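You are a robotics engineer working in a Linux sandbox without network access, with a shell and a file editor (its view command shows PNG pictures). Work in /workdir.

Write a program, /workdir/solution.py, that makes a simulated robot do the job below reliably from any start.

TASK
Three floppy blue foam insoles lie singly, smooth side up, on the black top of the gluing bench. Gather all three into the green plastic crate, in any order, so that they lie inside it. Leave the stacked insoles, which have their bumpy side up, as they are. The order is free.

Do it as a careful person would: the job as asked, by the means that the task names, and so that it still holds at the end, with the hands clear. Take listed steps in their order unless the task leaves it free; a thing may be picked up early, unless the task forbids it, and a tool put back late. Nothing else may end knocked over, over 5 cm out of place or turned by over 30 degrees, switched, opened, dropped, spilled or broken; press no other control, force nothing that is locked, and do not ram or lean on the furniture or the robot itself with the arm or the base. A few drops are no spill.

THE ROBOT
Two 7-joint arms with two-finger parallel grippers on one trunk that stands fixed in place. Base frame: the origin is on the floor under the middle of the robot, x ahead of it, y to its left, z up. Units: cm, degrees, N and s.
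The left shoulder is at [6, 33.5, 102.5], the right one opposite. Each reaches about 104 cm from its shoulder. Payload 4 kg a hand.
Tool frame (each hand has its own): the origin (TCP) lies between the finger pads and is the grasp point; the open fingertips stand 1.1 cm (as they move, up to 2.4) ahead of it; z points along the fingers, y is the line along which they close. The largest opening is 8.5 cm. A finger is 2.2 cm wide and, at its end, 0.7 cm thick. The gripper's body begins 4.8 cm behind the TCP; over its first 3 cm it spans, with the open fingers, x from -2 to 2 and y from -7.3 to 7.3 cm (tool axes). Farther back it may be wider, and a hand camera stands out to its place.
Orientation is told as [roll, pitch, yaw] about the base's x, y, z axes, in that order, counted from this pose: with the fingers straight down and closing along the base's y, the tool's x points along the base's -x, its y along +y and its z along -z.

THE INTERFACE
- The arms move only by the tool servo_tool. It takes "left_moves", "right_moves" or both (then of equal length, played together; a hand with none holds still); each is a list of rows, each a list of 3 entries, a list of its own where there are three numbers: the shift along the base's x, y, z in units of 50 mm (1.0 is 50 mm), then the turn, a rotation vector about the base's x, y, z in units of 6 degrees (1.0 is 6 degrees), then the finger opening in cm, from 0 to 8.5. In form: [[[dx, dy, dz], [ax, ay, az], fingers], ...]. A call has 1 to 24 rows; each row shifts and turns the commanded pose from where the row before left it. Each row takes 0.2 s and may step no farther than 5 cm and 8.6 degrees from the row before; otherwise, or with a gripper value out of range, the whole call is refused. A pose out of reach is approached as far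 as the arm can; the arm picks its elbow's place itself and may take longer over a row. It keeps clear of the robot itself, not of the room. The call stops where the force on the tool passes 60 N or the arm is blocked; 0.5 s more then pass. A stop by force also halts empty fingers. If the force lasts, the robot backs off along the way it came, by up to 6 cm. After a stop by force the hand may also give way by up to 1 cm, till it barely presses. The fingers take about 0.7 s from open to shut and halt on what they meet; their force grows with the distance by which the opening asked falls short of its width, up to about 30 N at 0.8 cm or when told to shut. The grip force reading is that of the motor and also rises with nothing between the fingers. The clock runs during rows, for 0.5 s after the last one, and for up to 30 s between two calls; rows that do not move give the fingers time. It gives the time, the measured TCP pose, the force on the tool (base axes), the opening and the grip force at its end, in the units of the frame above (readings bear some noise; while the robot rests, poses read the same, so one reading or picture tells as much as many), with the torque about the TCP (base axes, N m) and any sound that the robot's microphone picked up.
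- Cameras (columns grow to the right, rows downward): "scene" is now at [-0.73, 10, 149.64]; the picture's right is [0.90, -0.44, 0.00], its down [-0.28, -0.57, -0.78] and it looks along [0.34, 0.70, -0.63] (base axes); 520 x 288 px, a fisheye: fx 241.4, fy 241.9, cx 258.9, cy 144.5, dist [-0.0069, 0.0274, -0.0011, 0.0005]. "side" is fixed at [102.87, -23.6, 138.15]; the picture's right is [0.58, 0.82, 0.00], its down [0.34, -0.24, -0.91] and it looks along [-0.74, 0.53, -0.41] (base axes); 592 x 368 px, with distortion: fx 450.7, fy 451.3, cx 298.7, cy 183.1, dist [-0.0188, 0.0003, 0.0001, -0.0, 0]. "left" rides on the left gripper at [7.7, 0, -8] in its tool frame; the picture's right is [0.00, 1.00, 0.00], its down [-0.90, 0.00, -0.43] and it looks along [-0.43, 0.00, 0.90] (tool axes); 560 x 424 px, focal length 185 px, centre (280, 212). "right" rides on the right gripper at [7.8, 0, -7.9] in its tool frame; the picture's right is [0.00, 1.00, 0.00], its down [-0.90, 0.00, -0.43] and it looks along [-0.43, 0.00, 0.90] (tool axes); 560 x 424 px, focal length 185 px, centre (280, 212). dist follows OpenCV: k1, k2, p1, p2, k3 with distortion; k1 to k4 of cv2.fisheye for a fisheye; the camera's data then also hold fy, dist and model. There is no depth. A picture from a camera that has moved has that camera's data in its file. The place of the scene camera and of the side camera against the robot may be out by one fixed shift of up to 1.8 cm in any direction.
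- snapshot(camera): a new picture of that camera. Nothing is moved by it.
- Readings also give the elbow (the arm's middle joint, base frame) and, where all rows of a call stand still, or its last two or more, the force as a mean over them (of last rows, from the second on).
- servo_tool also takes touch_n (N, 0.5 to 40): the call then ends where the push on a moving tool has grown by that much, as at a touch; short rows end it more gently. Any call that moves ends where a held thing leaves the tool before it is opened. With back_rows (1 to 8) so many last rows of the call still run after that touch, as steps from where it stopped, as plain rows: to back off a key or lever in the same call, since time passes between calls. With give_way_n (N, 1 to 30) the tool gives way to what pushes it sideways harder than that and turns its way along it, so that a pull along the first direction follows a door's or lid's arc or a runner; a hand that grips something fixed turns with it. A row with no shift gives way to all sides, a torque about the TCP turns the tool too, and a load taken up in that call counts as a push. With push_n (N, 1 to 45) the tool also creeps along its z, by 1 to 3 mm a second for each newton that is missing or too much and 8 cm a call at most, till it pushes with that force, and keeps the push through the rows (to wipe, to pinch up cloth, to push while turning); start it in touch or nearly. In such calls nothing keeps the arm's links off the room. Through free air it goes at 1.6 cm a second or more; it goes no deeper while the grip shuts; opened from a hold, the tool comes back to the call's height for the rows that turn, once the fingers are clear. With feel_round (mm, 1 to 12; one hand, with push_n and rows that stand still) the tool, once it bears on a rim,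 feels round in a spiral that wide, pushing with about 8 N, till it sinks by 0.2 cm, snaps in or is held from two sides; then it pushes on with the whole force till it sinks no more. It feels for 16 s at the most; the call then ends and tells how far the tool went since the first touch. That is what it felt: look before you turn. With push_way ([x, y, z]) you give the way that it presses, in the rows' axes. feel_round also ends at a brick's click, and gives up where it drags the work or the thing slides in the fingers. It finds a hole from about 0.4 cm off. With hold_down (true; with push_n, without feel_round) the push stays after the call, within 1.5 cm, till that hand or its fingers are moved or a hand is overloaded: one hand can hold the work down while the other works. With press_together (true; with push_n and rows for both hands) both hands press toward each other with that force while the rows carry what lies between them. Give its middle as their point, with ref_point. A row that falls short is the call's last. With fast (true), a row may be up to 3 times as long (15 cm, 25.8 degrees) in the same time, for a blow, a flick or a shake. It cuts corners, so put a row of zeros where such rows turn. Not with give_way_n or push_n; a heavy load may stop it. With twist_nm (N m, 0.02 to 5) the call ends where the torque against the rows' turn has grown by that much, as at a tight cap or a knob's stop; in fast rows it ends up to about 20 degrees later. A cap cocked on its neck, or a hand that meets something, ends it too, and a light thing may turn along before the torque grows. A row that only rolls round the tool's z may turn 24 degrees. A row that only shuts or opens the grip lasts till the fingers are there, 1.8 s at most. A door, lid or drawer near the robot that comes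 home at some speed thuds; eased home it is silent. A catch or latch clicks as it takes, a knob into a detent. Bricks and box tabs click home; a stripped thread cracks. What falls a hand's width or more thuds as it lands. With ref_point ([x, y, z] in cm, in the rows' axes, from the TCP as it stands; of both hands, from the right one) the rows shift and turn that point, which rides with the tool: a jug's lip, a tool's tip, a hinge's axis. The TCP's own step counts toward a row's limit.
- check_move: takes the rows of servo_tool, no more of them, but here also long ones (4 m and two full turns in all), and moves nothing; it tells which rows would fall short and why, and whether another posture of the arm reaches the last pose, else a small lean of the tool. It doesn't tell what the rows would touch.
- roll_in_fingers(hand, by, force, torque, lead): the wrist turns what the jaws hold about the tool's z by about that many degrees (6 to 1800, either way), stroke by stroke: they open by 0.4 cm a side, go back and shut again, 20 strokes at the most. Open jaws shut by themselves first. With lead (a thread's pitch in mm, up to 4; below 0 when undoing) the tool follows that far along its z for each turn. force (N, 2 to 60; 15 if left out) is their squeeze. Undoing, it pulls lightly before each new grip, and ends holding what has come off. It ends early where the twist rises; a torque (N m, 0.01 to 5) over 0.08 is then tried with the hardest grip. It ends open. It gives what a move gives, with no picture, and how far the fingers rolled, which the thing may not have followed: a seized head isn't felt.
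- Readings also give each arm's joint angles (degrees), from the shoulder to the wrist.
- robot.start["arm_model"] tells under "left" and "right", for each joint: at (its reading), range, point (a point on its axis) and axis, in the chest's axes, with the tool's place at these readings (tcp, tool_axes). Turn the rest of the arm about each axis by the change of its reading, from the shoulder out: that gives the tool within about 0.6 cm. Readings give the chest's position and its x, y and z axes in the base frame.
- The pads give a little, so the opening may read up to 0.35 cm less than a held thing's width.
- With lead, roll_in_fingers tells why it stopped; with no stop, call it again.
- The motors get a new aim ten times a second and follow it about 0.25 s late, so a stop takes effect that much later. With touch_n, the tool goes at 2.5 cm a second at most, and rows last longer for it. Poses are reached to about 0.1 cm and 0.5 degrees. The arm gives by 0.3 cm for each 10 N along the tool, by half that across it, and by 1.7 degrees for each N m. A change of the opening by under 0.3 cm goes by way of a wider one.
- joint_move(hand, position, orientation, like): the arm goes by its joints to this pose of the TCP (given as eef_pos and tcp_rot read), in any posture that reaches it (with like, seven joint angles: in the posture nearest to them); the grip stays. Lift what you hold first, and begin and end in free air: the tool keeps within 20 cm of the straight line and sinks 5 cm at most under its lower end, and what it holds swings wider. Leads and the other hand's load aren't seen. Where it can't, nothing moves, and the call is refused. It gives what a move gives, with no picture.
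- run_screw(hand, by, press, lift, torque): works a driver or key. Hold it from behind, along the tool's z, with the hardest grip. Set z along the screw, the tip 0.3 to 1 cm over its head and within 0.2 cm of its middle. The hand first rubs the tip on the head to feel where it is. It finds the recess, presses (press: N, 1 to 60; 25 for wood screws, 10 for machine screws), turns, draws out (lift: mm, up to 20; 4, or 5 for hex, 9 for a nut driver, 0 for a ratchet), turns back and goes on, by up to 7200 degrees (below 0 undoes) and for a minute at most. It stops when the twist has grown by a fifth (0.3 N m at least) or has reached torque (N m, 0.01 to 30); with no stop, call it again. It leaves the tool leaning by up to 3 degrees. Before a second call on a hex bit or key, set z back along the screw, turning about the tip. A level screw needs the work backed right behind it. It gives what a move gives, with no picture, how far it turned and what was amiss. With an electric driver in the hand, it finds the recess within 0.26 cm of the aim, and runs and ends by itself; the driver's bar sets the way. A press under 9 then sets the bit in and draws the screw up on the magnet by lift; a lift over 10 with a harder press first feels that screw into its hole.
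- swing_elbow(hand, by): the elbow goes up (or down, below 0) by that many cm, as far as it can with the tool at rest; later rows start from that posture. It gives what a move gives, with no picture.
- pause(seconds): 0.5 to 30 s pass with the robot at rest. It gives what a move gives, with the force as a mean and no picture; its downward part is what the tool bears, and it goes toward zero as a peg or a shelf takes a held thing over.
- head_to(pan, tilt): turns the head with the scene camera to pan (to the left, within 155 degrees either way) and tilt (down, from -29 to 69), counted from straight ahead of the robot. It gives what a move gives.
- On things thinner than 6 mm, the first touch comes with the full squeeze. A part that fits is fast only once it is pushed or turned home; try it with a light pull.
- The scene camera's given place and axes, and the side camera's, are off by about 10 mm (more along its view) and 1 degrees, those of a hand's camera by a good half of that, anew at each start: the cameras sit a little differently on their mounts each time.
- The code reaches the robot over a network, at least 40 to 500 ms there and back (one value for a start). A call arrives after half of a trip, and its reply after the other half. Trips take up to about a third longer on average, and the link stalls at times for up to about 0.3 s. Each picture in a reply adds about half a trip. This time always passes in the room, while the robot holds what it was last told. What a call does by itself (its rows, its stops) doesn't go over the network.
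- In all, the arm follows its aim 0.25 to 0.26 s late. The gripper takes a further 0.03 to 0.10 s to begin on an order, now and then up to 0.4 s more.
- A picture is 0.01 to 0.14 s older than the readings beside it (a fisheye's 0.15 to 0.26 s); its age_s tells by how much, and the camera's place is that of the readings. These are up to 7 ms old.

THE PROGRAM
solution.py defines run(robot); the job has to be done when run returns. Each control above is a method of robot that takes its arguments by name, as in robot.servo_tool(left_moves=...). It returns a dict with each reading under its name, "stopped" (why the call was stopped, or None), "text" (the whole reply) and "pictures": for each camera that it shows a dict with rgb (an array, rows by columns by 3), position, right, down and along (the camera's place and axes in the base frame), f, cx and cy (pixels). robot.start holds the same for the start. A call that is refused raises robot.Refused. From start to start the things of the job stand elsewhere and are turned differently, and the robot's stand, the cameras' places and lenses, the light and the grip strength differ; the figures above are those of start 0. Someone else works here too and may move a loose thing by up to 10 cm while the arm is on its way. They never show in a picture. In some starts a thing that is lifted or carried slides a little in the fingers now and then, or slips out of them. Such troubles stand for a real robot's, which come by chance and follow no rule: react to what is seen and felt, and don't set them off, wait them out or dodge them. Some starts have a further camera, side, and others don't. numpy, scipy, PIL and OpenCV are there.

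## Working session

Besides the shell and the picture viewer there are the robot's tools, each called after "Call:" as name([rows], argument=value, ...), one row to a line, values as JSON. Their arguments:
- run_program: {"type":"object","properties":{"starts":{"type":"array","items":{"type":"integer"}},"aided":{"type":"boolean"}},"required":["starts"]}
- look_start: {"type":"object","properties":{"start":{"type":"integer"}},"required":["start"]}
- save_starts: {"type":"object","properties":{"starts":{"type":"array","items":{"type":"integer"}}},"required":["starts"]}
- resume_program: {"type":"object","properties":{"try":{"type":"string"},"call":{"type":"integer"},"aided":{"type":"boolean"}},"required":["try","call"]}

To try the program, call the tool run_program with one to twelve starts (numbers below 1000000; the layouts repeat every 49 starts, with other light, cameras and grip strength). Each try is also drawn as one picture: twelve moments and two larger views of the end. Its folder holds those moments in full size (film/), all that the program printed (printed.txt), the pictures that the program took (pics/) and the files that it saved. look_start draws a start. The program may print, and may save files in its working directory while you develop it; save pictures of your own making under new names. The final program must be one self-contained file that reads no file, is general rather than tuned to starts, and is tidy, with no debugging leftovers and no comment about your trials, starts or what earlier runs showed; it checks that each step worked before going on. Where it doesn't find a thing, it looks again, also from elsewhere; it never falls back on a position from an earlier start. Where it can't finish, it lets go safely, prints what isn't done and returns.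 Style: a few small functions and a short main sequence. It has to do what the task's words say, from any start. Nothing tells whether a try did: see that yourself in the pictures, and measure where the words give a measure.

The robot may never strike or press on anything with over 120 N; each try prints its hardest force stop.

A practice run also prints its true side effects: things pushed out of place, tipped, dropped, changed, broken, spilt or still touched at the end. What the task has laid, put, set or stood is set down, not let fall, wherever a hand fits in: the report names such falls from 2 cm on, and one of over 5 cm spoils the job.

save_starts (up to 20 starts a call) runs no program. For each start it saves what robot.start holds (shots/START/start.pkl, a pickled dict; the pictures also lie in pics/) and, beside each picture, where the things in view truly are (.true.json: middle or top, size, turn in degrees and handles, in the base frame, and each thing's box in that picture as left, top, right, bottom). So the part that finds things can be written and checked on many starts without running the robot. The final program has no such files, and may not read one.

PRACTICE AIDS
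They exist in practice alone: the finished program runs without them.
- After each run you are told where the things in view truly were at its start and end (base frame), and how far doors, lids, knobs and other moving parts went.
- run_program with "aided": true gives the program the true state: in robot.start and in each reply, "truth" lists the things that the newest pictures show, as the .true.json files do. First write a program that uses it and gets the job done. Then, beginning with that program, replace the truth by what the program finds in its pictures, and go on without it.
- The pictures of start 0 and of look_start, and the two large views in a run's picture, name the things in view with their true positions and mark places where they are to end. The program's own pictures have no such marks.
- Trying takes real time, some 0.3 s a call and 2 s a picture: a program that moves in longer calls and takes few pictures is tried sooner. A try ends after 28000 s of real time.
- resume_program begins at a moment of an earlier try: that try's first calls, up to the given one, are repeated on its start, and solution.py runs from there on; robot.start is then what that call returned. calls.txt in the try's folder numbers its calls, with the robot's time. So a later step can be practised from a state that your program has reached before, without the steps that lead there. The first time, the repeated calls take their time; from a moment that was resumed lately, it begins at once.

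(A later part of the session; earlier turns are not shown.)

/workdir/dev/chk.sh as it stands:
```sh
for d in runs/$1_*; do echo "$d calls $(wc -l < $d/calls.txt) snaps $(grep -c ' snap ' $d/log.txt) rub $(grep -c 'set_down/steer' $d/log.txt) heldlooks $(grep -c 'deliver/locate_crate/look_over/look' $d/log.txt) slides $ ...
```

Call:
run_program(starts=[0,1,2,3,5,6,14,17,21,22], aided=true)

```text
start 0: the program crashed; ended at 53 s after 25 calls; force stops 0; side effects: insole is still touched; picture: runs/032_start0/film.png
truly, at the start (base frame, cm): size 43 right insole middle [39.4, 23.0, 72.5]; spare crate top [31.9, 77.8, 73.2], turned -52.0 degrees; size 43 right insole middle [39.4, 35.0, 72.5]; size 43 right insole middle [39.4, 11.0, 72.5]
truly, at the end (base frame, cm): size 43 right insole middle [39.4, 23.0, 72.5]; spare crate top [31.9, 77.8, 73.2], turned -52.0 degrees; size 43 right insole middle [39.4, 35.0, 76.3]; size 43 right insole middle [39.4, 11.0, 72.5]; size 41 right insole middle [75.1, 33.7, 75.4]; size 41 right insole middle [75.5, 32.1, 75.6]; size 41 right insole middle [75.8, 35.3, 75.3]; size 41 right insole middle [76.7, 37.0, 75.1]; size 41 left insole middle [75.2, 22.6, 75.2]; size 41 left insole middle [75.0, 20.6, 75.0]; size 41 right insole middle [77.5, 38.7, 74.7]; size 41 right insole middle [78.4, 40.5, 74.0]; size 41 left insole middle [75.7, 18.5, 74.4]; size 41 left insole middle [77.3, 16.0, 73.6]; glue roller middle [85.3, 30.6, 85.9], turned to 0.0 degrees (shut 0.0, open 360.0); size 41 left insole middle [82.2, 12.7, 75.6]
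truly, parts that move: glue roller turns from 0 (shut) to 360 (open) degrees: 0 at the start, 0 to 0 on the way, 0 at the end; pressure roller turns from 0 (shut) to 360 (open) degrees: 0 at the start, 0 to 0 on the way, 0 at the end
Traceback (most recent call last):
  File "solution.py", line 828, in run
    _run(_Spy(robot))
    ~~~~^^^^^^^^^^^^^
  File "solution.py", line 766, in run
    if not job.step():
           ~~~~~~~~^^
  File "solution.py", line 746, in step
    return self.fetch()
           ~~~~~~~~~~^^
  File "solution.py", line 597, in fetch
    self.pick(insole, yaw)
    ~~~~~~~~~^^^^^^^^^^^^^
  File "solution.py", line 809, in wrapped
    r = f(self, *a, **k)
  File "solution.py", line 630, in pick
    self.rise()
    ~~~~~~~~~^^
  File "solution.py", line 733, in rise
    hand.move(hand.within_reach(hand.place[:2], z), z, lean=lean)
    ~~~~~~~~~^^^^^^^^^^^^^^^^^^^^^^^^^^^^^^^^^^^^^^^^^^^^^^^^^^^^
  File "solution.py", line 422, in move
    stopped = self.steer(xy, z, yaw, **how)
  File "solution.py", line 415, in steer
    self.reply = self.robot.servo_tool(**{f"{self.side}_moves": moves[first:first + 24]}, **feel)
                 ~~~~~~~~~~~~~~~~~~~~~^^^^^^^^^^^^^^^^^^^^^^^^^^^^^^^^^^^^^^^^^^^^^^^^^^^^^^^^^^^
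  File "solution.py", line 845, in call
    if rows and rows[0][2] == PINCH and len(rows) >= 4 and s.plan[1] in names and 'touch_n' not in kw and 'set_down' not in names and sum(r[0][2] for r in rows) > 0.5:
                                                           ~~~~~~^^^
TypeError: 'function' object is not subscriptable

start 1: the program crashed; ended at 68 s after 25 calls; force stops 0; side effects: insole is still touched; picture: runs/032_start1/film.png
truly, at the start (base frame, cm): size 43 right insole middle [39.4, 18.0, 72.5]; spare crate top [29.4, 74.8, 73.2], turned -54.0 degrees; size 43 right insole middle [39.4, 30.0, 72.5]; size 43 right insole middle [39.4, 6.0, 72.5]
truly, at the end (base frame, cm): size 43 right insole middle [39.4, 18.0, 72.5]; spare crate top [29.4, 74.8, 73.2], turned -54.0 degrees; size 43 right insole middle [39.3, 30.0, 76.4]; size 43 right insole middle [39.4, 6.0, 72.5]; size 41 right insole middle [75.1, 28.7, 75.4]; size 41 right insole middle [75.5, 27.1, 75.6]; size 41 right insole middle [75.8, 30.3, 75.3]; size 41 right insole middle [76.7, 32.0, 75.1]; size 41 left insole middle [75.2, 17.6, 75.2]; size 41 left insole middle [75.0, 15.6, 75.0]; size 41 right insole middle [77.5, 33.7, 74.7]; size 41 left insole middle [75.7, 13.5, 74.4]; size 41 left insole middle [77.3, 11.0, 73.6]; glue roller middle [85.3, 25.6, 85.9], turned to 0.0 degrees (shut 0.0, open 360.0); size 41 left insole middle [82.2, 7.7, 75.6]
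truly, parts that move: glue roller turns from 0 (shut) to 360 (open) degrees: 0 at the start, 0 to 0 on the way, 0 at the end; pressure roller turns from 0 (shut) to 360 (open) degrees: 0 at the start, 0 to 0 on the way, 0 at the end
Traceback (most recent call last):
  File "solution.py", line 828, in run
    _run(_Spy(robot))
    ~~~~^^^^^^^^^^^^^
  File "solution.py", line 766, in run
    if not job.step():
           ~~~~~~~~^^
  File "solution.py", line 746, in step
    return self.fetch()
           ~~~~~~~~~~^^
  File "solution.py", line 597, in fetch
    self.pick(insole, yaw)
    ~~~~~~~~~^^^^^^^^^^^^^
  File "solution.py", line 809, in wrapped
    r = f(self, *a, **k)
  File "solution.py", line 630, in pick
    self.rise()
    ~~~~~~~~~^^
  File "solution.py", line 733, in rise
    hand.move(hand.within_reach(hand.place[:2], z), z, lean=lean)
    ~~~~~~~~~^^^^^^^^^^^^^^^^^^^^^^^^^^^^^^^^^^^^^^^^^^^^^^^^^^^^
  File "solution.py", line 422, in move
    stopped = self.steer(xy, z, yaw, **how)
  File "solution.py", line 415, in steer
    self.reply = self.robot.servo_tool(**{f"{self.side}_moves": moves[first:first + 24]}, **feel)
                 ~~~~~~~~~~~~~~~~~~~~~^^^^^^^^^^^^^^^^^^^^^^^^^^^^^^^^^^^^^^^^^^^^^^^^^^^^^^^^^^^
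  File "solution.py", line 845, in call
    if rows and rows[0][2] == PINCH and len(rows) >= 4 and s.plan[1] in names and 'touch_n' not in kw and 'set_down' not in names and sum(r[0][2] for r in rows) > 0.5:
                                                           ~~~~~~^^^
TypeError: 'function' object is not subscriptable

start 2: the program crashed; ended at 61 s after 25 calls; force stops 0; side effects: insole is still touched; picture: runs/032_start2/film.png
truly, at the start (base frame, cm): size 43 right insole middle [39.4, 23.0, 72.5]; spare crate top [38.6, 67.5, 73.2], turned 87.0 degrees; size 43 right insole middle [39.4, 35.0, 72.5]; size 43 right insole middle [39.4, 11.0, 72.5]
truly, at the end (base frame, cm): size 43 right insole middle [39.2, 22.9, 76.3]; spare crate top [38.6, 67.5, 73.2], turned 87.0 degrees; size 43 right insole middle [39.4, 35.0, 72.5]; size 43 right insole middle [39.4, 11.0, 72.5]; size 41 left insole middle [75.0, 20.6, 75.0]; size 41 left insole middle [75.2, 22.6, 75.2]; size 41 left insole middle [75.7, 18.5, 74.4]; size 41 right insole middle [75.5, 32.1, 75.6]; size 41 left insole middle [77.3, 16.0, 73.6]; size 41 right insole middle [75.7, 35.3, 75.3]; size 41 right insole middle [76.7, 37.0, 75.1]; size 41 right insole middle [77.5, 38.8, 74.7]; size 41 right insole middle [78.4, 40.5, 74.0]; size 41 left insole middle [82.2, 12.7, 75.6]; glue roller middle [85.3, 30.6, 85.9], turned to 0.0 degrees (shut 0.0, open 360.0)
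truly, parts that move: glue roller turns from 0 (shut) to 360 (open) degrees: 0 at the start, 0 to 0 on the way, 0 at the end
Traceback (most recent call last):
  File "solution.py", line 828, in run
    _run(_Spy(robot))
    ~~~~^^^^^^^^^^^^^
  File "solution.py", line 766, in run
    if not job.step():
           ~~~~~~~~^^
  File "solution.py", line 746, in step
    return self.fetch()
           ~~~~~~~~~~^^
  File "solution.py", line 597, in fetch
    self.pick(insole, yaw)
    ~~~~~~~~~^^^^^^^^^^^^^
  File "solution.py", line 809, in wrapped
    r = f(self, *a, **k)
  File "solution.py", line 630, in pick
    self.rise()
    ~~~~~~~~~^^
  File "solution.py", line 733, in rise
    hand.move(hand.within_reach(hand.place[:2], z), z, lean=lean)
    ~~~~~~~~~^^^^^^^^^^^^^^^^^^^^^^^^^^^^^^^^^^^^^^^^^^^^^^^^^^^^
  File "solution.py", line 422, in move
    stopped = self.steer(xy, z, yaw, **how)
  File "solution.py", line 415, in steer
    self.reply = self.robot.servo_tool(**{f"{self.side}_moves": moves[first:first + 24]}, **feel)
                 ~~~~~~~~~~~~~~~~~~~~~^^^^^^^^^^^^^^^^^^^^^^^^^^^^^^^^^^^^^^^^^^^^^^^^^^^^^^^^^^^
  File "solution.py", line 845, in call
    if rows and rows[0][2] == PINCH and len(rows) >= 4 and s.plan[1] in names and 'touch_n' not in kw and 'set_down' not in names and sum(r[0][2] for r in rows) > 0.5:
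                                                           ~~~~~~^^^
TypeError: 'function' object is not subscriptable

start 3: the program crashed; ended at 55 s after 23 calls; force stops 0; side effects: insole is still touched; picture: runs/032_start3/film.png
truly, at the start (base frame, cm): size 43 right insole middle [44.4, 28.0, 72.5]; spare crate top [39.0, 70.3, 73.2], turned 169.0 degrees; size 43 right insole middle [44.4, 40.0, 72.5]; size 43 right insole middle [44.4, 16.0, 72.5]
truly, at the end (base frame, cm): size 43 right insole middle [44.4, 28.0, 72.5]; size 43 right insole middle [44.3, 39.9, 76.3]; size 43 right insole middle [44.4, 16.0, 72.5]; spare crate middle [39.0, 70.3, 82.0], turned 169.0 degrees; size 41 right insole middle [80.1, 38.7, 75.4]; size 41 right insole middle [80.5, 37.1, 75.6]; size 41 right insole middle [80.8, 40.3, 75.3]; size 41 right insole middle [81.7, 42.0, 75.1]; size 41 left insole middle [80.2, 27.6, 75.2]; size 41 left insole middle [80.0, 25.6, 75.0]; size 41 right insole middle [82.5, 43.7, 74.7]; size 41 right insole middle [83.4, 45.5, 74.0]; size 41 left insole middle [80.7, 23.5, 74.4]; size 41 left insole middle [82.3, 21.0, 73.6]; glue roller middle [90.3, 35.6, 85.9], turned to 0.0 degrees (shut 0.0, open 360.0); size 41 left insole middle [87.2, 17.7, 75.6]
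truly, parts that move: glue roller turns from 0 (shut) to 360 (open) degrees: 0 at the start, 0 to 0 on the way, 0 at the end; pressure roller turns from 0 (shut) to 360 (open) degrees: 0 at the start, 0 to 0 on the way, 0 at the end
Traceback (most recent call last):
  File "solution.py", line 828, in run
    _run(_Spy(robot))
    ~~~~^^^^^^^^^^^^^
  File "solution.py", line 766, in run
    if not job.step():
           ~~~~~~~~^^
  File "solution.py", line 746, in step
    return self.fetch()
           ~~~~~~~~~~^^
  File "solution.py", line 597, in fetch
    self.pick(insole, yaw)
    ~~~~~~~~~^^^^^^^^^^^^^
  File "solution.py", line 809, in wrapped
    r = f(self, *a, **k)
  File "solution.py", line 630, in pick
    self.rise()
    ~~~~~~~~~^^
  File "solution.py", line 733, in rise
    hand.move(hand.within_reach(hand.place[:2], z), z, lean=lean)
    ~~~~~~~~~^^^^^^^^^^^^^^^^^^^^^^^^^^^^^^^^^^^^^^^^^^^^^^^^^^^^
  File "solution.py", line 422, in move
    stopped = self.steer(xy, z, yaw, **how)
  File "solution.py", line 415, in steer
    self.reply = self.robot.servo_tool(**{f"{self.side}_moves": moves[first:first + 24]}, **feel)
                 ~~~~~~~~~~~~~~~~~~~~~^^^^^^^^^^^^^^^^^^^^^^^^^^^^^^^^^^^^^^^^^^^^^^^^^^^^^^^^^^^
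  File "solution.py", line 845, in call
    if rows and rows[0][2] == PINCH and len(rows) >= 4 and s.plan[1] in names and 'touch_n' not in kw and 'set_down' not in names and sum(r[0][2] for r in rows) > 0.5:
                                                           ~~~~~~^^^
TypeError: 'function' object is not subscriptable

start 5: the program crashed; ended at 58 s after 23 calls; force stops 0; side effects: insole is still touched; picture: runs/032_start5/film.png
truly, at the start (base frame, cm): size 43 right insole middle [39.4, 23.0, 72.5]; spare crate top [28.3, 76.7, 73.2], turned 17.0 degrees; size 43 right insole middle [39.4, 35.0, 72.5]; size 43 right insole middle [39.4, 11.0, 72.5]
truly, at the end (base frame, cm): size 43 right insole middle [39.4, 23.0, 72.5]; spare crate top [28.3, 76.7, 73.2], turned 17.0 degrees; size 43 right insole middle [39.3, 35.0, 76.3]; size 43 right insole middle [39.4, 11.0, 72.5]; size 41 right insole middle [75.1, 33.7, 75.4]; size 41 right insole middle [75.5, 32.1, 75.6]; size 41 right insole middle [75.8, 35.3, 75.3]; size 41 right insole middle [76.7, 37.0, 75.1]; size 41 left insole middle [75.2, 22.6, 75.2]; size 41 left insole middle [75.0, 20.6, 75.0]; size 41 right insole middle [77.5, 38.7, 74.7]; size 41 right insole middle [78.4, 40.5, 74.0]; size 41 left insole middle [75.7, 18.5, 74.4]; size 41 left insole middle [77.3, 16.0, 73.6]; glue roller middle [85.3, 30.6, 85.9], turned to 0.0 degrees (shut 0.0, open 360.0); size 41 left insole middle [82.2, 12.7, 75.6]
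truly, parts that move: glue roller turns from 0 (shut) to 360 (open) degrees: 0 at the start, 0 to 0 on the way, 0 at the end; pressure roller turns from 0 (shut) to 360 (open) degrees: 0 at the start, 0 to 0 on the way, 0 at the end
Traceback (most recent call last):
  File "solution.py", line 828, in run
    _run(_Spy(robot))
    ~~~~^^^^^^^^^^^^^
  File "solution.py", line 766, in run
    if not job.step():
           ~~~~~~~~^^
  File "solution.py", line 746, in step
    return self.fetch()
           ~~~~~~~~~~^^
  File "solution.py", line 597, in fetch
    self.pick(insole, yaw)
    ~~~~~~~~~^^^^^^^^^^^^^
  File "solution.py", line 809, in wrapped
    r = f(self, *a, **k)
  File "solution.py", line 630, in pick
    self.rise()
    ~~~~~~~~~^^
  File "solution.py", line 733, in rise
    hand.move(hand.within_reach(hand.place[:2], z), z, lean=lean)
    ~~~~~~~~~^^^^^^^^^^^^^^^^^^^^^^^^^^^^^^^^^^^^^^^^^^^^^^^^^^^^
  File "solution.py", line 422, in move
    stopped = self.steer(xy, z, yaw, **how)
  File "solution.py", line 415, in steer
    self.reply = self.robot.servo_tool(**{f"{self.side}_moves": moves[first:first + 24]}, **feel)
                 ~~~~~~~~~~~~~~~~~~~~~^^^^^^^^^^^^^^^^^^^^^^^^^^^^^^^^^^^^^^^^^^^^^^^^^^^^^^^^^^^
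  File "solution.py", line 845, in call
    if rows and rows[0][2] == PINCH and len(rows) >= 4 and s.plan[1] in names and 'touch_n' not in kw and 'set_down' not in names and sum(r[0][2] for r in rows) > 0.5:
                                                           ~~~~~~^^^
TypeError: 'function' object is not subscriptable

start 6: the program crashed; ended at 59 s after 23 calls; force stops 0; side effects: insole is still touched; picture: runs/032_start6/film.png
truly, at the start (base frame, cm): size 43 right insole middle [39.4, 23.0, 72.5]; spare crate top [33.4, 75.3, 73.2], turned -12.0 degrees; size 43 right insole middle [39.4, 35.0, 72.5]; size 43 right insole middle [39.4, 11.0, 72.5]
truly, at the end (base frame, cm): size 43 right insole middle [39.4, 23.0, 72.5]; size 43 right insole middle [39.2, 34.9, 76.3]; size 43 right insole middle [39.4, 11.0, 72.5]; size 41 right insole middle [75.1, 33.7, 75.4]; size 41 right insole middle [75.5, 32.1, 75.6]; size 41 right insole middle [75.8, 35.3, 75.3]; size 41 right insole middle [76.7, 37.0, 75.1]; size 41 left insole middle [75.2, 22.6, 75.2]; size 41 left insole middle [75.0, 20.6, 75.0]; size 41 right insole middle [77.5, 38.7, 74.7]; size 41 right insole middle [78.4, 40.5, 74.0]; size 41 left insole middle [75.7, 18.5, 74.4]; size 41 left insole middle [77.3, 16.0, 73.6]; spare crate middle [33.4, 75.3, 82.0], turned -12.0 degrees; glue roller middle [85.3, 30.6, 85.9], turned to 0.0 degrees (shut 0.0, open 360.0); size 41 left insole middle [82.2, 12.7, 75.6]
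truly, parts that move: glue roller turns from 0 (shut) to 360 (open) degrees: 0 at the start, 0 to 0 on the way, 0 at the end; pressure roller turns from 0 (shut) to 360 (open) degrees: 0 at the start, 0 to 0 on the way, 0 at the end
Traceback (most recent call last):
  File "solution.py", line 828, in run
    _run(_Spy(robot))
    ~~~~^^^^^^^^^^^^^
  File "solution.py", line 766, in run
    if not job.step():
           ~~~~~~~~^^
  File "solution.py", line 746, in step
    return self.fetch()
           ~~~~~~~~~~^^
  File "solution.py", line 597, in fetch
    self.pick(insole, yaw)
    ~~~~~~~~~^^^^^^^^^^^^^
  File "solution.py", line 809, in wrapped
    r = f(self, *a, **k)
  File "solution.py", line 630, in pick
    self.rise()
    ~~~~~~~~~^^
  File "solution.py", line 733, in rise
    hand.move(hand.within_reach(hand.place[:2], z), z, lean=lean)
    ~~~~~~~~~^^^^^^^^^^^^^^^^^^^^^^^^^^^^^^^^^^^^^^^^^^^^^^^^^^^^
  File "solution.py", line 422, in move
    stopped = self.steer(xy, z, yaw, **how)
  File "solution.py", line 415, in steer
    self.reply = self.robot.servo_tool(**{f"{self.side}_moves": moves[first:first + 24]}, **feel)
                 ~~~~~~~~~~~~~~~~~~~~~^^^^^^^^^^^^^^^^^^^^^^^^^^^^^^^^^^^^^^^^^^^^^^^^^^^^^^^^^^^
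  File "solution.py", line 845, in call
    if rows and rows[0][2] == PINCH and len(rows) >= 4 and s.plan[1] in names and 'touch_n' not in kw and 'set_down' not in names and sum(r[0][2] for r in rows) > 0.5:
                                                           ~~~~~~^^^
TypeError: 'function' object is not subscriptable

start 14: the program crashed; ended at 59 s after 25 calls; force stops 0; side effects: insole is still touched; picture: runs/032_start14/film.png
truly, at the start (base frame, cm): size 43 right insole middle [58.3, -4.5, 72.5]; spare crate top [81.5, 35.5, 73.2], turned 143.0 degrees; size 43 right insole middle [66.8, 4.0, 72.5]; size 43 right insole middle [49.8, -13.0, 72.5]
truly, at the end (base frame, cm): size 43 right insole middle [58.3, -4.5, 72.5]; spare crate top [81.5, 35.5, 73.2], turned 143.0 degrees; size 43 right insole middle [66.8, 4.0, 76.3]; size 43 right insole middle [49.8, -13.0, 72.5]; size 41 right insole middle [91.0, -22.2, 75.4]; size 41 right insole middle [90.2, -23.7, 75.6]; size 41 right insole middle [92.7, -21.5, 75.3]; size 41 right insole middle [94.5, -21.0, 75.1]; size 41 left insole middle [83.3, -30.1, 75.2]; size 41 left insole middle [81.7, -31.4, 75.0]; size 41 right insole middle [96.4, -20.3, 74.7]; size 41 right insole middle [98.3, -19.7, 74.0]; size 41 left insole middle [80.7, -33.4, 74.4]; spare crate middle [81.5, 35.5, 82.0], turned 143.0 degrees; size 41 left insole middle [80.1, -36.2, 73.6]; size 43 left insole middle [64.3, -74.1, 96.3]
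Traceback (most recent call last):
  File "solution.py", line 828, in run
    _run(_Spy(robot))
    ~~~~^^^^^^^^^^^^^
  File "solution.py", line 766, in run
    if not job.step():
           ~~~~~~~~^^
  File "solution.py", line 746, in step
    return self.fetch()
           ~~~~~~~~~~^^
  File "solution.py", line 597, in fetch
    self.pick(insole, yaw)
    ~~~~~~~~~^^^^^^^^^^^^^
  File "solution.py", line 809, in wrapped
    r = f(self, *a, **k)
  File "solution.py", line 630, in pick
    self.rise()
    ~~~~~~~~~^^
  File "solution.py", line 733, in rise
    hand.move(hand.within_reach(hand.place[:2], z), z, lean=lean)
    ~~~~~~~~~^^^^^^^^^^^^^^^^^^^^^^^^^^^^^^^^^^^^^^^^^^^^^^^^^^^^
  File "solution.py", line 422, in move
    stopped = self.steer(xy, z, yaw, **how)
  File "solution.py", line 415, in steer
    self.reply = self.robot.servo_tool(**{f"{self.side}_moves": moves[first:first + 24]}, **feel)
                 ~~~~~~~~~~~~~~~~~~~~~^^^^^^^^^^^^^^^^^^^^^^^^^^^^^^^^^^^^^^^^^^^^^^^^^^^^^^^^^^^
  File "solution.py", line 845, in call
    if rows and rows[0][2] == PINCH and len(rows) >= 4 and s.plan[1] in names and 'touch_n' not in kw and 'set_down' not in names and sum(r[0][2] for r in rows) > 0.5:
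                                                           ~~~~~~^^^
TypeError: 'function' object is not subscriptable

start 17: the program crashed; ended at 57 s after 23 calls; force stops 0; side effects: insole is still touched; picture: runs/032_start17/film.png
truly, at the start (base frame, cm): size 43 right insole middle [39.4, 23.0, 72.5]; spare crate top [33.8, 80.8, 73.2], turned -60.0 degrees; size 43 right insole middle [39.4, 35.0, 72.5]; size 43 right insole middle [39.4, 11.0, 72.5]
truly, at the end (base frame, cm): size 43 right insole middle [39.4, 23.0, 72.5]; size 43 right insole middle [39.1, 34.9, 76.2]; size 43 right insole middle [39.4, 11.0, 72.5]; size 41 right insole middle [75.1, 33.7, 75.4]; size 41 right insole middle [75.5, 32.1, 75.6]; size 41 right insole middle [75.8, 35.3, 75.3]; size 41 right insole middle [76.7, 37.0, 75.1]; size 41 left insole middle [75.2, 22.6, 75.2]; size 41 left insole middle [75.0, 20.6, 75.0]; size 41 right insole middle [77.5, 38.7, 74.7]; size 41 right insole middle [78.4, 40.5, 74.0]; size 41 left insole middle [75.7, 18.5, 74.4]; size 41 left insole middle [77.3, 16.0, 73.6]; glue roller middle [85.3, 30.6, 85.9], turned to 0.0 degrees (shut 0.0, open 360.0); size 41 left insole middle [82.2, 12.7, 75.6]
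truly, parts that move: glue roller turns from 0 (shut) to 360 (open) degrees: 0 at the start, 0 to 0 on the way, 0 at the end; pressure roller turns from 0 (shut) to 360 (open) degrees: 0 at the start, 0 to 0 on the way, 0 at the end
Traceback (most recent call last):
  File "solution.py", line 828, in run
    _run(_Spy(robot))
    ~~~~^^^^^^^^^^^^^
  File "solution.py", line 766, in run
    if not job.step():
           ~~~~~~~~^^
  File "solution.py", line 746, in step
    return self.fetch()
           ~~~~~~~~~~^^
  File "solution.py", line 597, in fetch
    self.pick(insole, yaw)
    ~~~~~~~~~^^^^^^^^^^^^^
  File "solution.py", line 809, in wrapped
    r = f(self, *a, **k)
  File "solution.py", line 630, in pick
    self.rise()
    ~~~~~~~~~^^
  File "solution.py", line 733, in rise
    hand.move(hand.within_reach(hand.place[:2], z), z, lean=lean)
    ~~~~~~~~~^^^^^^^^^^^^^^^^^^^^^^^^^^^^^^^^^^^^^^^^^^^^^^^^^^^^
  File "solution.py", line 422, in move
    stopped = self.steer(xy, z, yaw, **how)
  File "solution.py", line 415, in steer
    self.reply = self.robot.servo_tool(**{f"{self.side}_moves": moves[first:first + 24]}, **feel)
                 ~~~~~~~~~~~~~~~~~~~~~^^^^^^^^^^^^^^^^^^^^^^^^^^^^^^^^^^^^^^^^^^^^^^^^^^^^^^^^^^^
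  File "solution.py", line 845, in call
    if rows and rows[0][2] == PINCH and len(rows) >= 4 and s.plan[1] in names and 'touch_n' not in kw and 'set_down' not in names and sum(r[0][2] for r in rows) > 0.5:
                                                           ~~~~~~^^^
TypeError: 'function' object is not subscriptable

start 21: the program crashed; ended at 73 s after 27 calls; force stops 0; side effects: insole is still touched; picture: runs/032_start21/film.png
truly, at the start (base frame, cm): size 43 right insole middle [39.4, 23.0, 72.5]; spare crate top [40.7, 65.5, 73.2], turned -103.0 degrees; size 43 right insole middle [39.5, 33.6, 72.5]; size 43 right insole middle [39.4, 11.0, 72.5]
truly, at the end (base frame, cm): size 43 right insole middle [39.3, 23.1, 76.3]; spare crate top [40.7, 65.5, 73.2], turned -103.0 degrees; size 43 right insole middle [39.5, 33.6, 72.5]; size 43 right insole middle [39.4, 11.0, 72.5]; size 41 left insole middle [75.0, 20.6, 75.0]; size 41 left insole middle [75.2, 22.6, 75.2]; size 41 left insole middle [75.7, 18.5, 74.4]; size 41 right insole middle [75.5, 32.1, 75.6]; size 41 right insole middle [75.1, 33.7, 75.4]; size 41 left insole middle [77.3, 16.0, 73.6]; size 41 right insole middle [75.7, 35.3, 75.3]; size 41 right insole middle [76.7, 37.0, 75.1]; size 41 right insole middle [77.5, 38.8, 74.7]; size 41 right insole middle [78.4, 40.5, 74.0]; size 41 left insole middle [82.2, 12.7, 75.6]; spare crate middle [40.7, 65.5, 82.0], turned -103.0 degrees
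truly, parts that move: glue roller turns from 0 (shut) to 360 (open) degrees: 0 at the start, 0 to 0 on the way, 0 at the end
Traceback (most recent call last):
  File "solution.py", line 828, in run
    _run(_Spy(robot))
    ~~~~^^^^^^^^^^^^^
  File "solution.py", line 766, in run
    if not job.step():
           ~~~~~~~~^^
  File "solution.py", line 746, in step
    return self.fetch()
           ~~~~~~~~~~^^
  File "solution.py", line 597, in fetch
    self.pick(insole, yaw)
    ~~~~~~~~~^^^^^^^^^^^^^
  File "solution.py", line 809, in wrapped
    r = f(self, *a, **k)
  File "solution.py", line 630, in pick
    self.rise()
    ~~~~~~~~~^^
  File "solution.py", line 733, in rise
    hand.move(hand.within_reach(hand.place[:2], z), z, lean=lean)
    ~~~~~~~~~^^^^^^^^^^^^^^^^^^^^^^^^^^^^^^^^^^^^^^^^^^^^^^^^^^^^
  File "solution.py", line 422, in move
    stopped = self.steer(xy, z, yaw, **how)
  File "solution.py", line 415, in steer
    self.reply = self.robot.servo_tool(**{f"{self.side}_moves": moves[first:first + 24]}, **feel)
                 ~~~~~~~~~~~~~~~~~~~~~^^^^^^^^^^^^^^^^^^^^^^^^^^^^^^^^^^^^^^^^^^^^^^^^^^^^^^^^^^^
  File "solution.py", line 845, in call
    if rows and rows[0][2] == PINCH and len(rows) >= 4 and s.plan[1] in names and 'touch_n' not in kw and 'set_down' not in names and sum(r[0][2] for r in rows) > 0.5:
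                                                           ~~~~~~^^^
TypeError: 'function' object is not subscriptable

start 22: the program crashed; ended at 55 s after 23 calls; force stops 0; side effects: insole is still touched; picture: runs/032_start22/film.png
truly, at the start (base frame, cm): size 43 right insole middle [39.4, 23.0, 72.5]; spare crate top [32.6, 89.8, 73.2], turned 124.0 degrees; size 43 right insole middle [39.4, 35.0, 72.5]; size 43 right insole middle [39.4, 11.0, 72.5]
truly, at the end (base frame, cm): size 43 right insole middle [39.4, 23.0, 72.5]; spare crate top [32.6, 89.8, 73.2], turned 124.0 degrees; size 43 right insole middle [39.2, 35.0, 76.2]; size 43 right insole middle [39.4, 11.0, 72.5]; size 41 right insole middle [75.1, 33.7, 75.4]; size 41 right insole middle [75.5, 32.1, 75.6]; size 41 right insole middle [75.8, 35.3, 75.3]; size 41 right insole middle [76.7, 37.0, 75.1]; size 41 left insole middle [75.2, 22.6, 75.2]; size 41 left insole middle [75.0, 20.6, 75.0]; size 41 right insole middle [77.5, 38.7, 74.7]; size 41 right insole middle [78.4, 40.5, 74.0]; size 41 left insole middle [75.7, 18.5, 74.4]; size 41 left insole middle [77.3, 16.0, 73.6]; glue roller middle [85.3, 30.6, 85.9], turned to 0.0 degrees (shut 0.0, open 360.0)
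truly, parts that move: gluer switch turns from -45 (shut) to 45 (open) degrees: -45 at the start, -45 to -45 on the way, -45 at the end; glue roller turns from 0 (shut) to 360 (open) degrees: 0 at the start, 0 to 0 on the way, 0 at the end; pressure roller turns from 0 (shut) to 360 (open) degrees: 0 at the start, 0 to 0 on the way, 0 at the end
Traceback (most recent call last):
  File "solution.py", line 828, in run
    _run(_Spy(robot))
    ~~~~^^^^^^^^^^^^^
  File "solution.py", line 766, in run
    if not job.step():
           ~~~~~~~~^^
  File "solution.py", line 746, in step
    return self.fetch()
           ~~~~~~~~~~^^
  File "solution.py", line 597, in fetch
    self.pick(insole, yaw)
    ~~~~~~~~~^^^^^^^^^^^^^
  File "solution.py", line 809, in wrapped
    r = f(self, *a, **k)
  File "solution.py", line 630, in pick
    self.rise()
    ~~~~~~~~~^^
  File "solution.py", line 733, in rise
    hand.move(hand.within_reach(hand.place[:2], z), z, lean=lean)
    ~~~~~~~~~^^^^^^^^^^^^^^^^^^^^^^^^^^^^^^^^^^^^^^^^^^^^^^^^^^^^
  File "solution.py", line 422, in move
    stopped = self.steer(xy, z, yaw, **how)
  File "solution.py", line 415, in steer
    self.reply = self.robot.servo_tool(**{f"{self.side}_moves": moves[first:first + 24]}, **feel)
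                 ~~~~~~~~~~~~~~~~~~~~~^^^^^^^^^^^^^^^^^^^^^^^^^^^^^^^^^^^^^^^^^^^^^^^^^^^^^^^^^^^
  File "solution.py", line 845, in call
    if rows and rows[0][2] == PINCH and len(rows) >= 4 and s.plan[1] in names and 'touch_n' not in kw and 'set_down' not in names and sum(r[0][2] for r in rows) > 0.5:
                                                           ~~~~~~^^^
TypeError: 'function' object is not subscriptable
```

```bash
cd /workdir; sh dev/chk.sh 032; grep SLIP runs/032_*/log.txt
```

```text
(no output)
```

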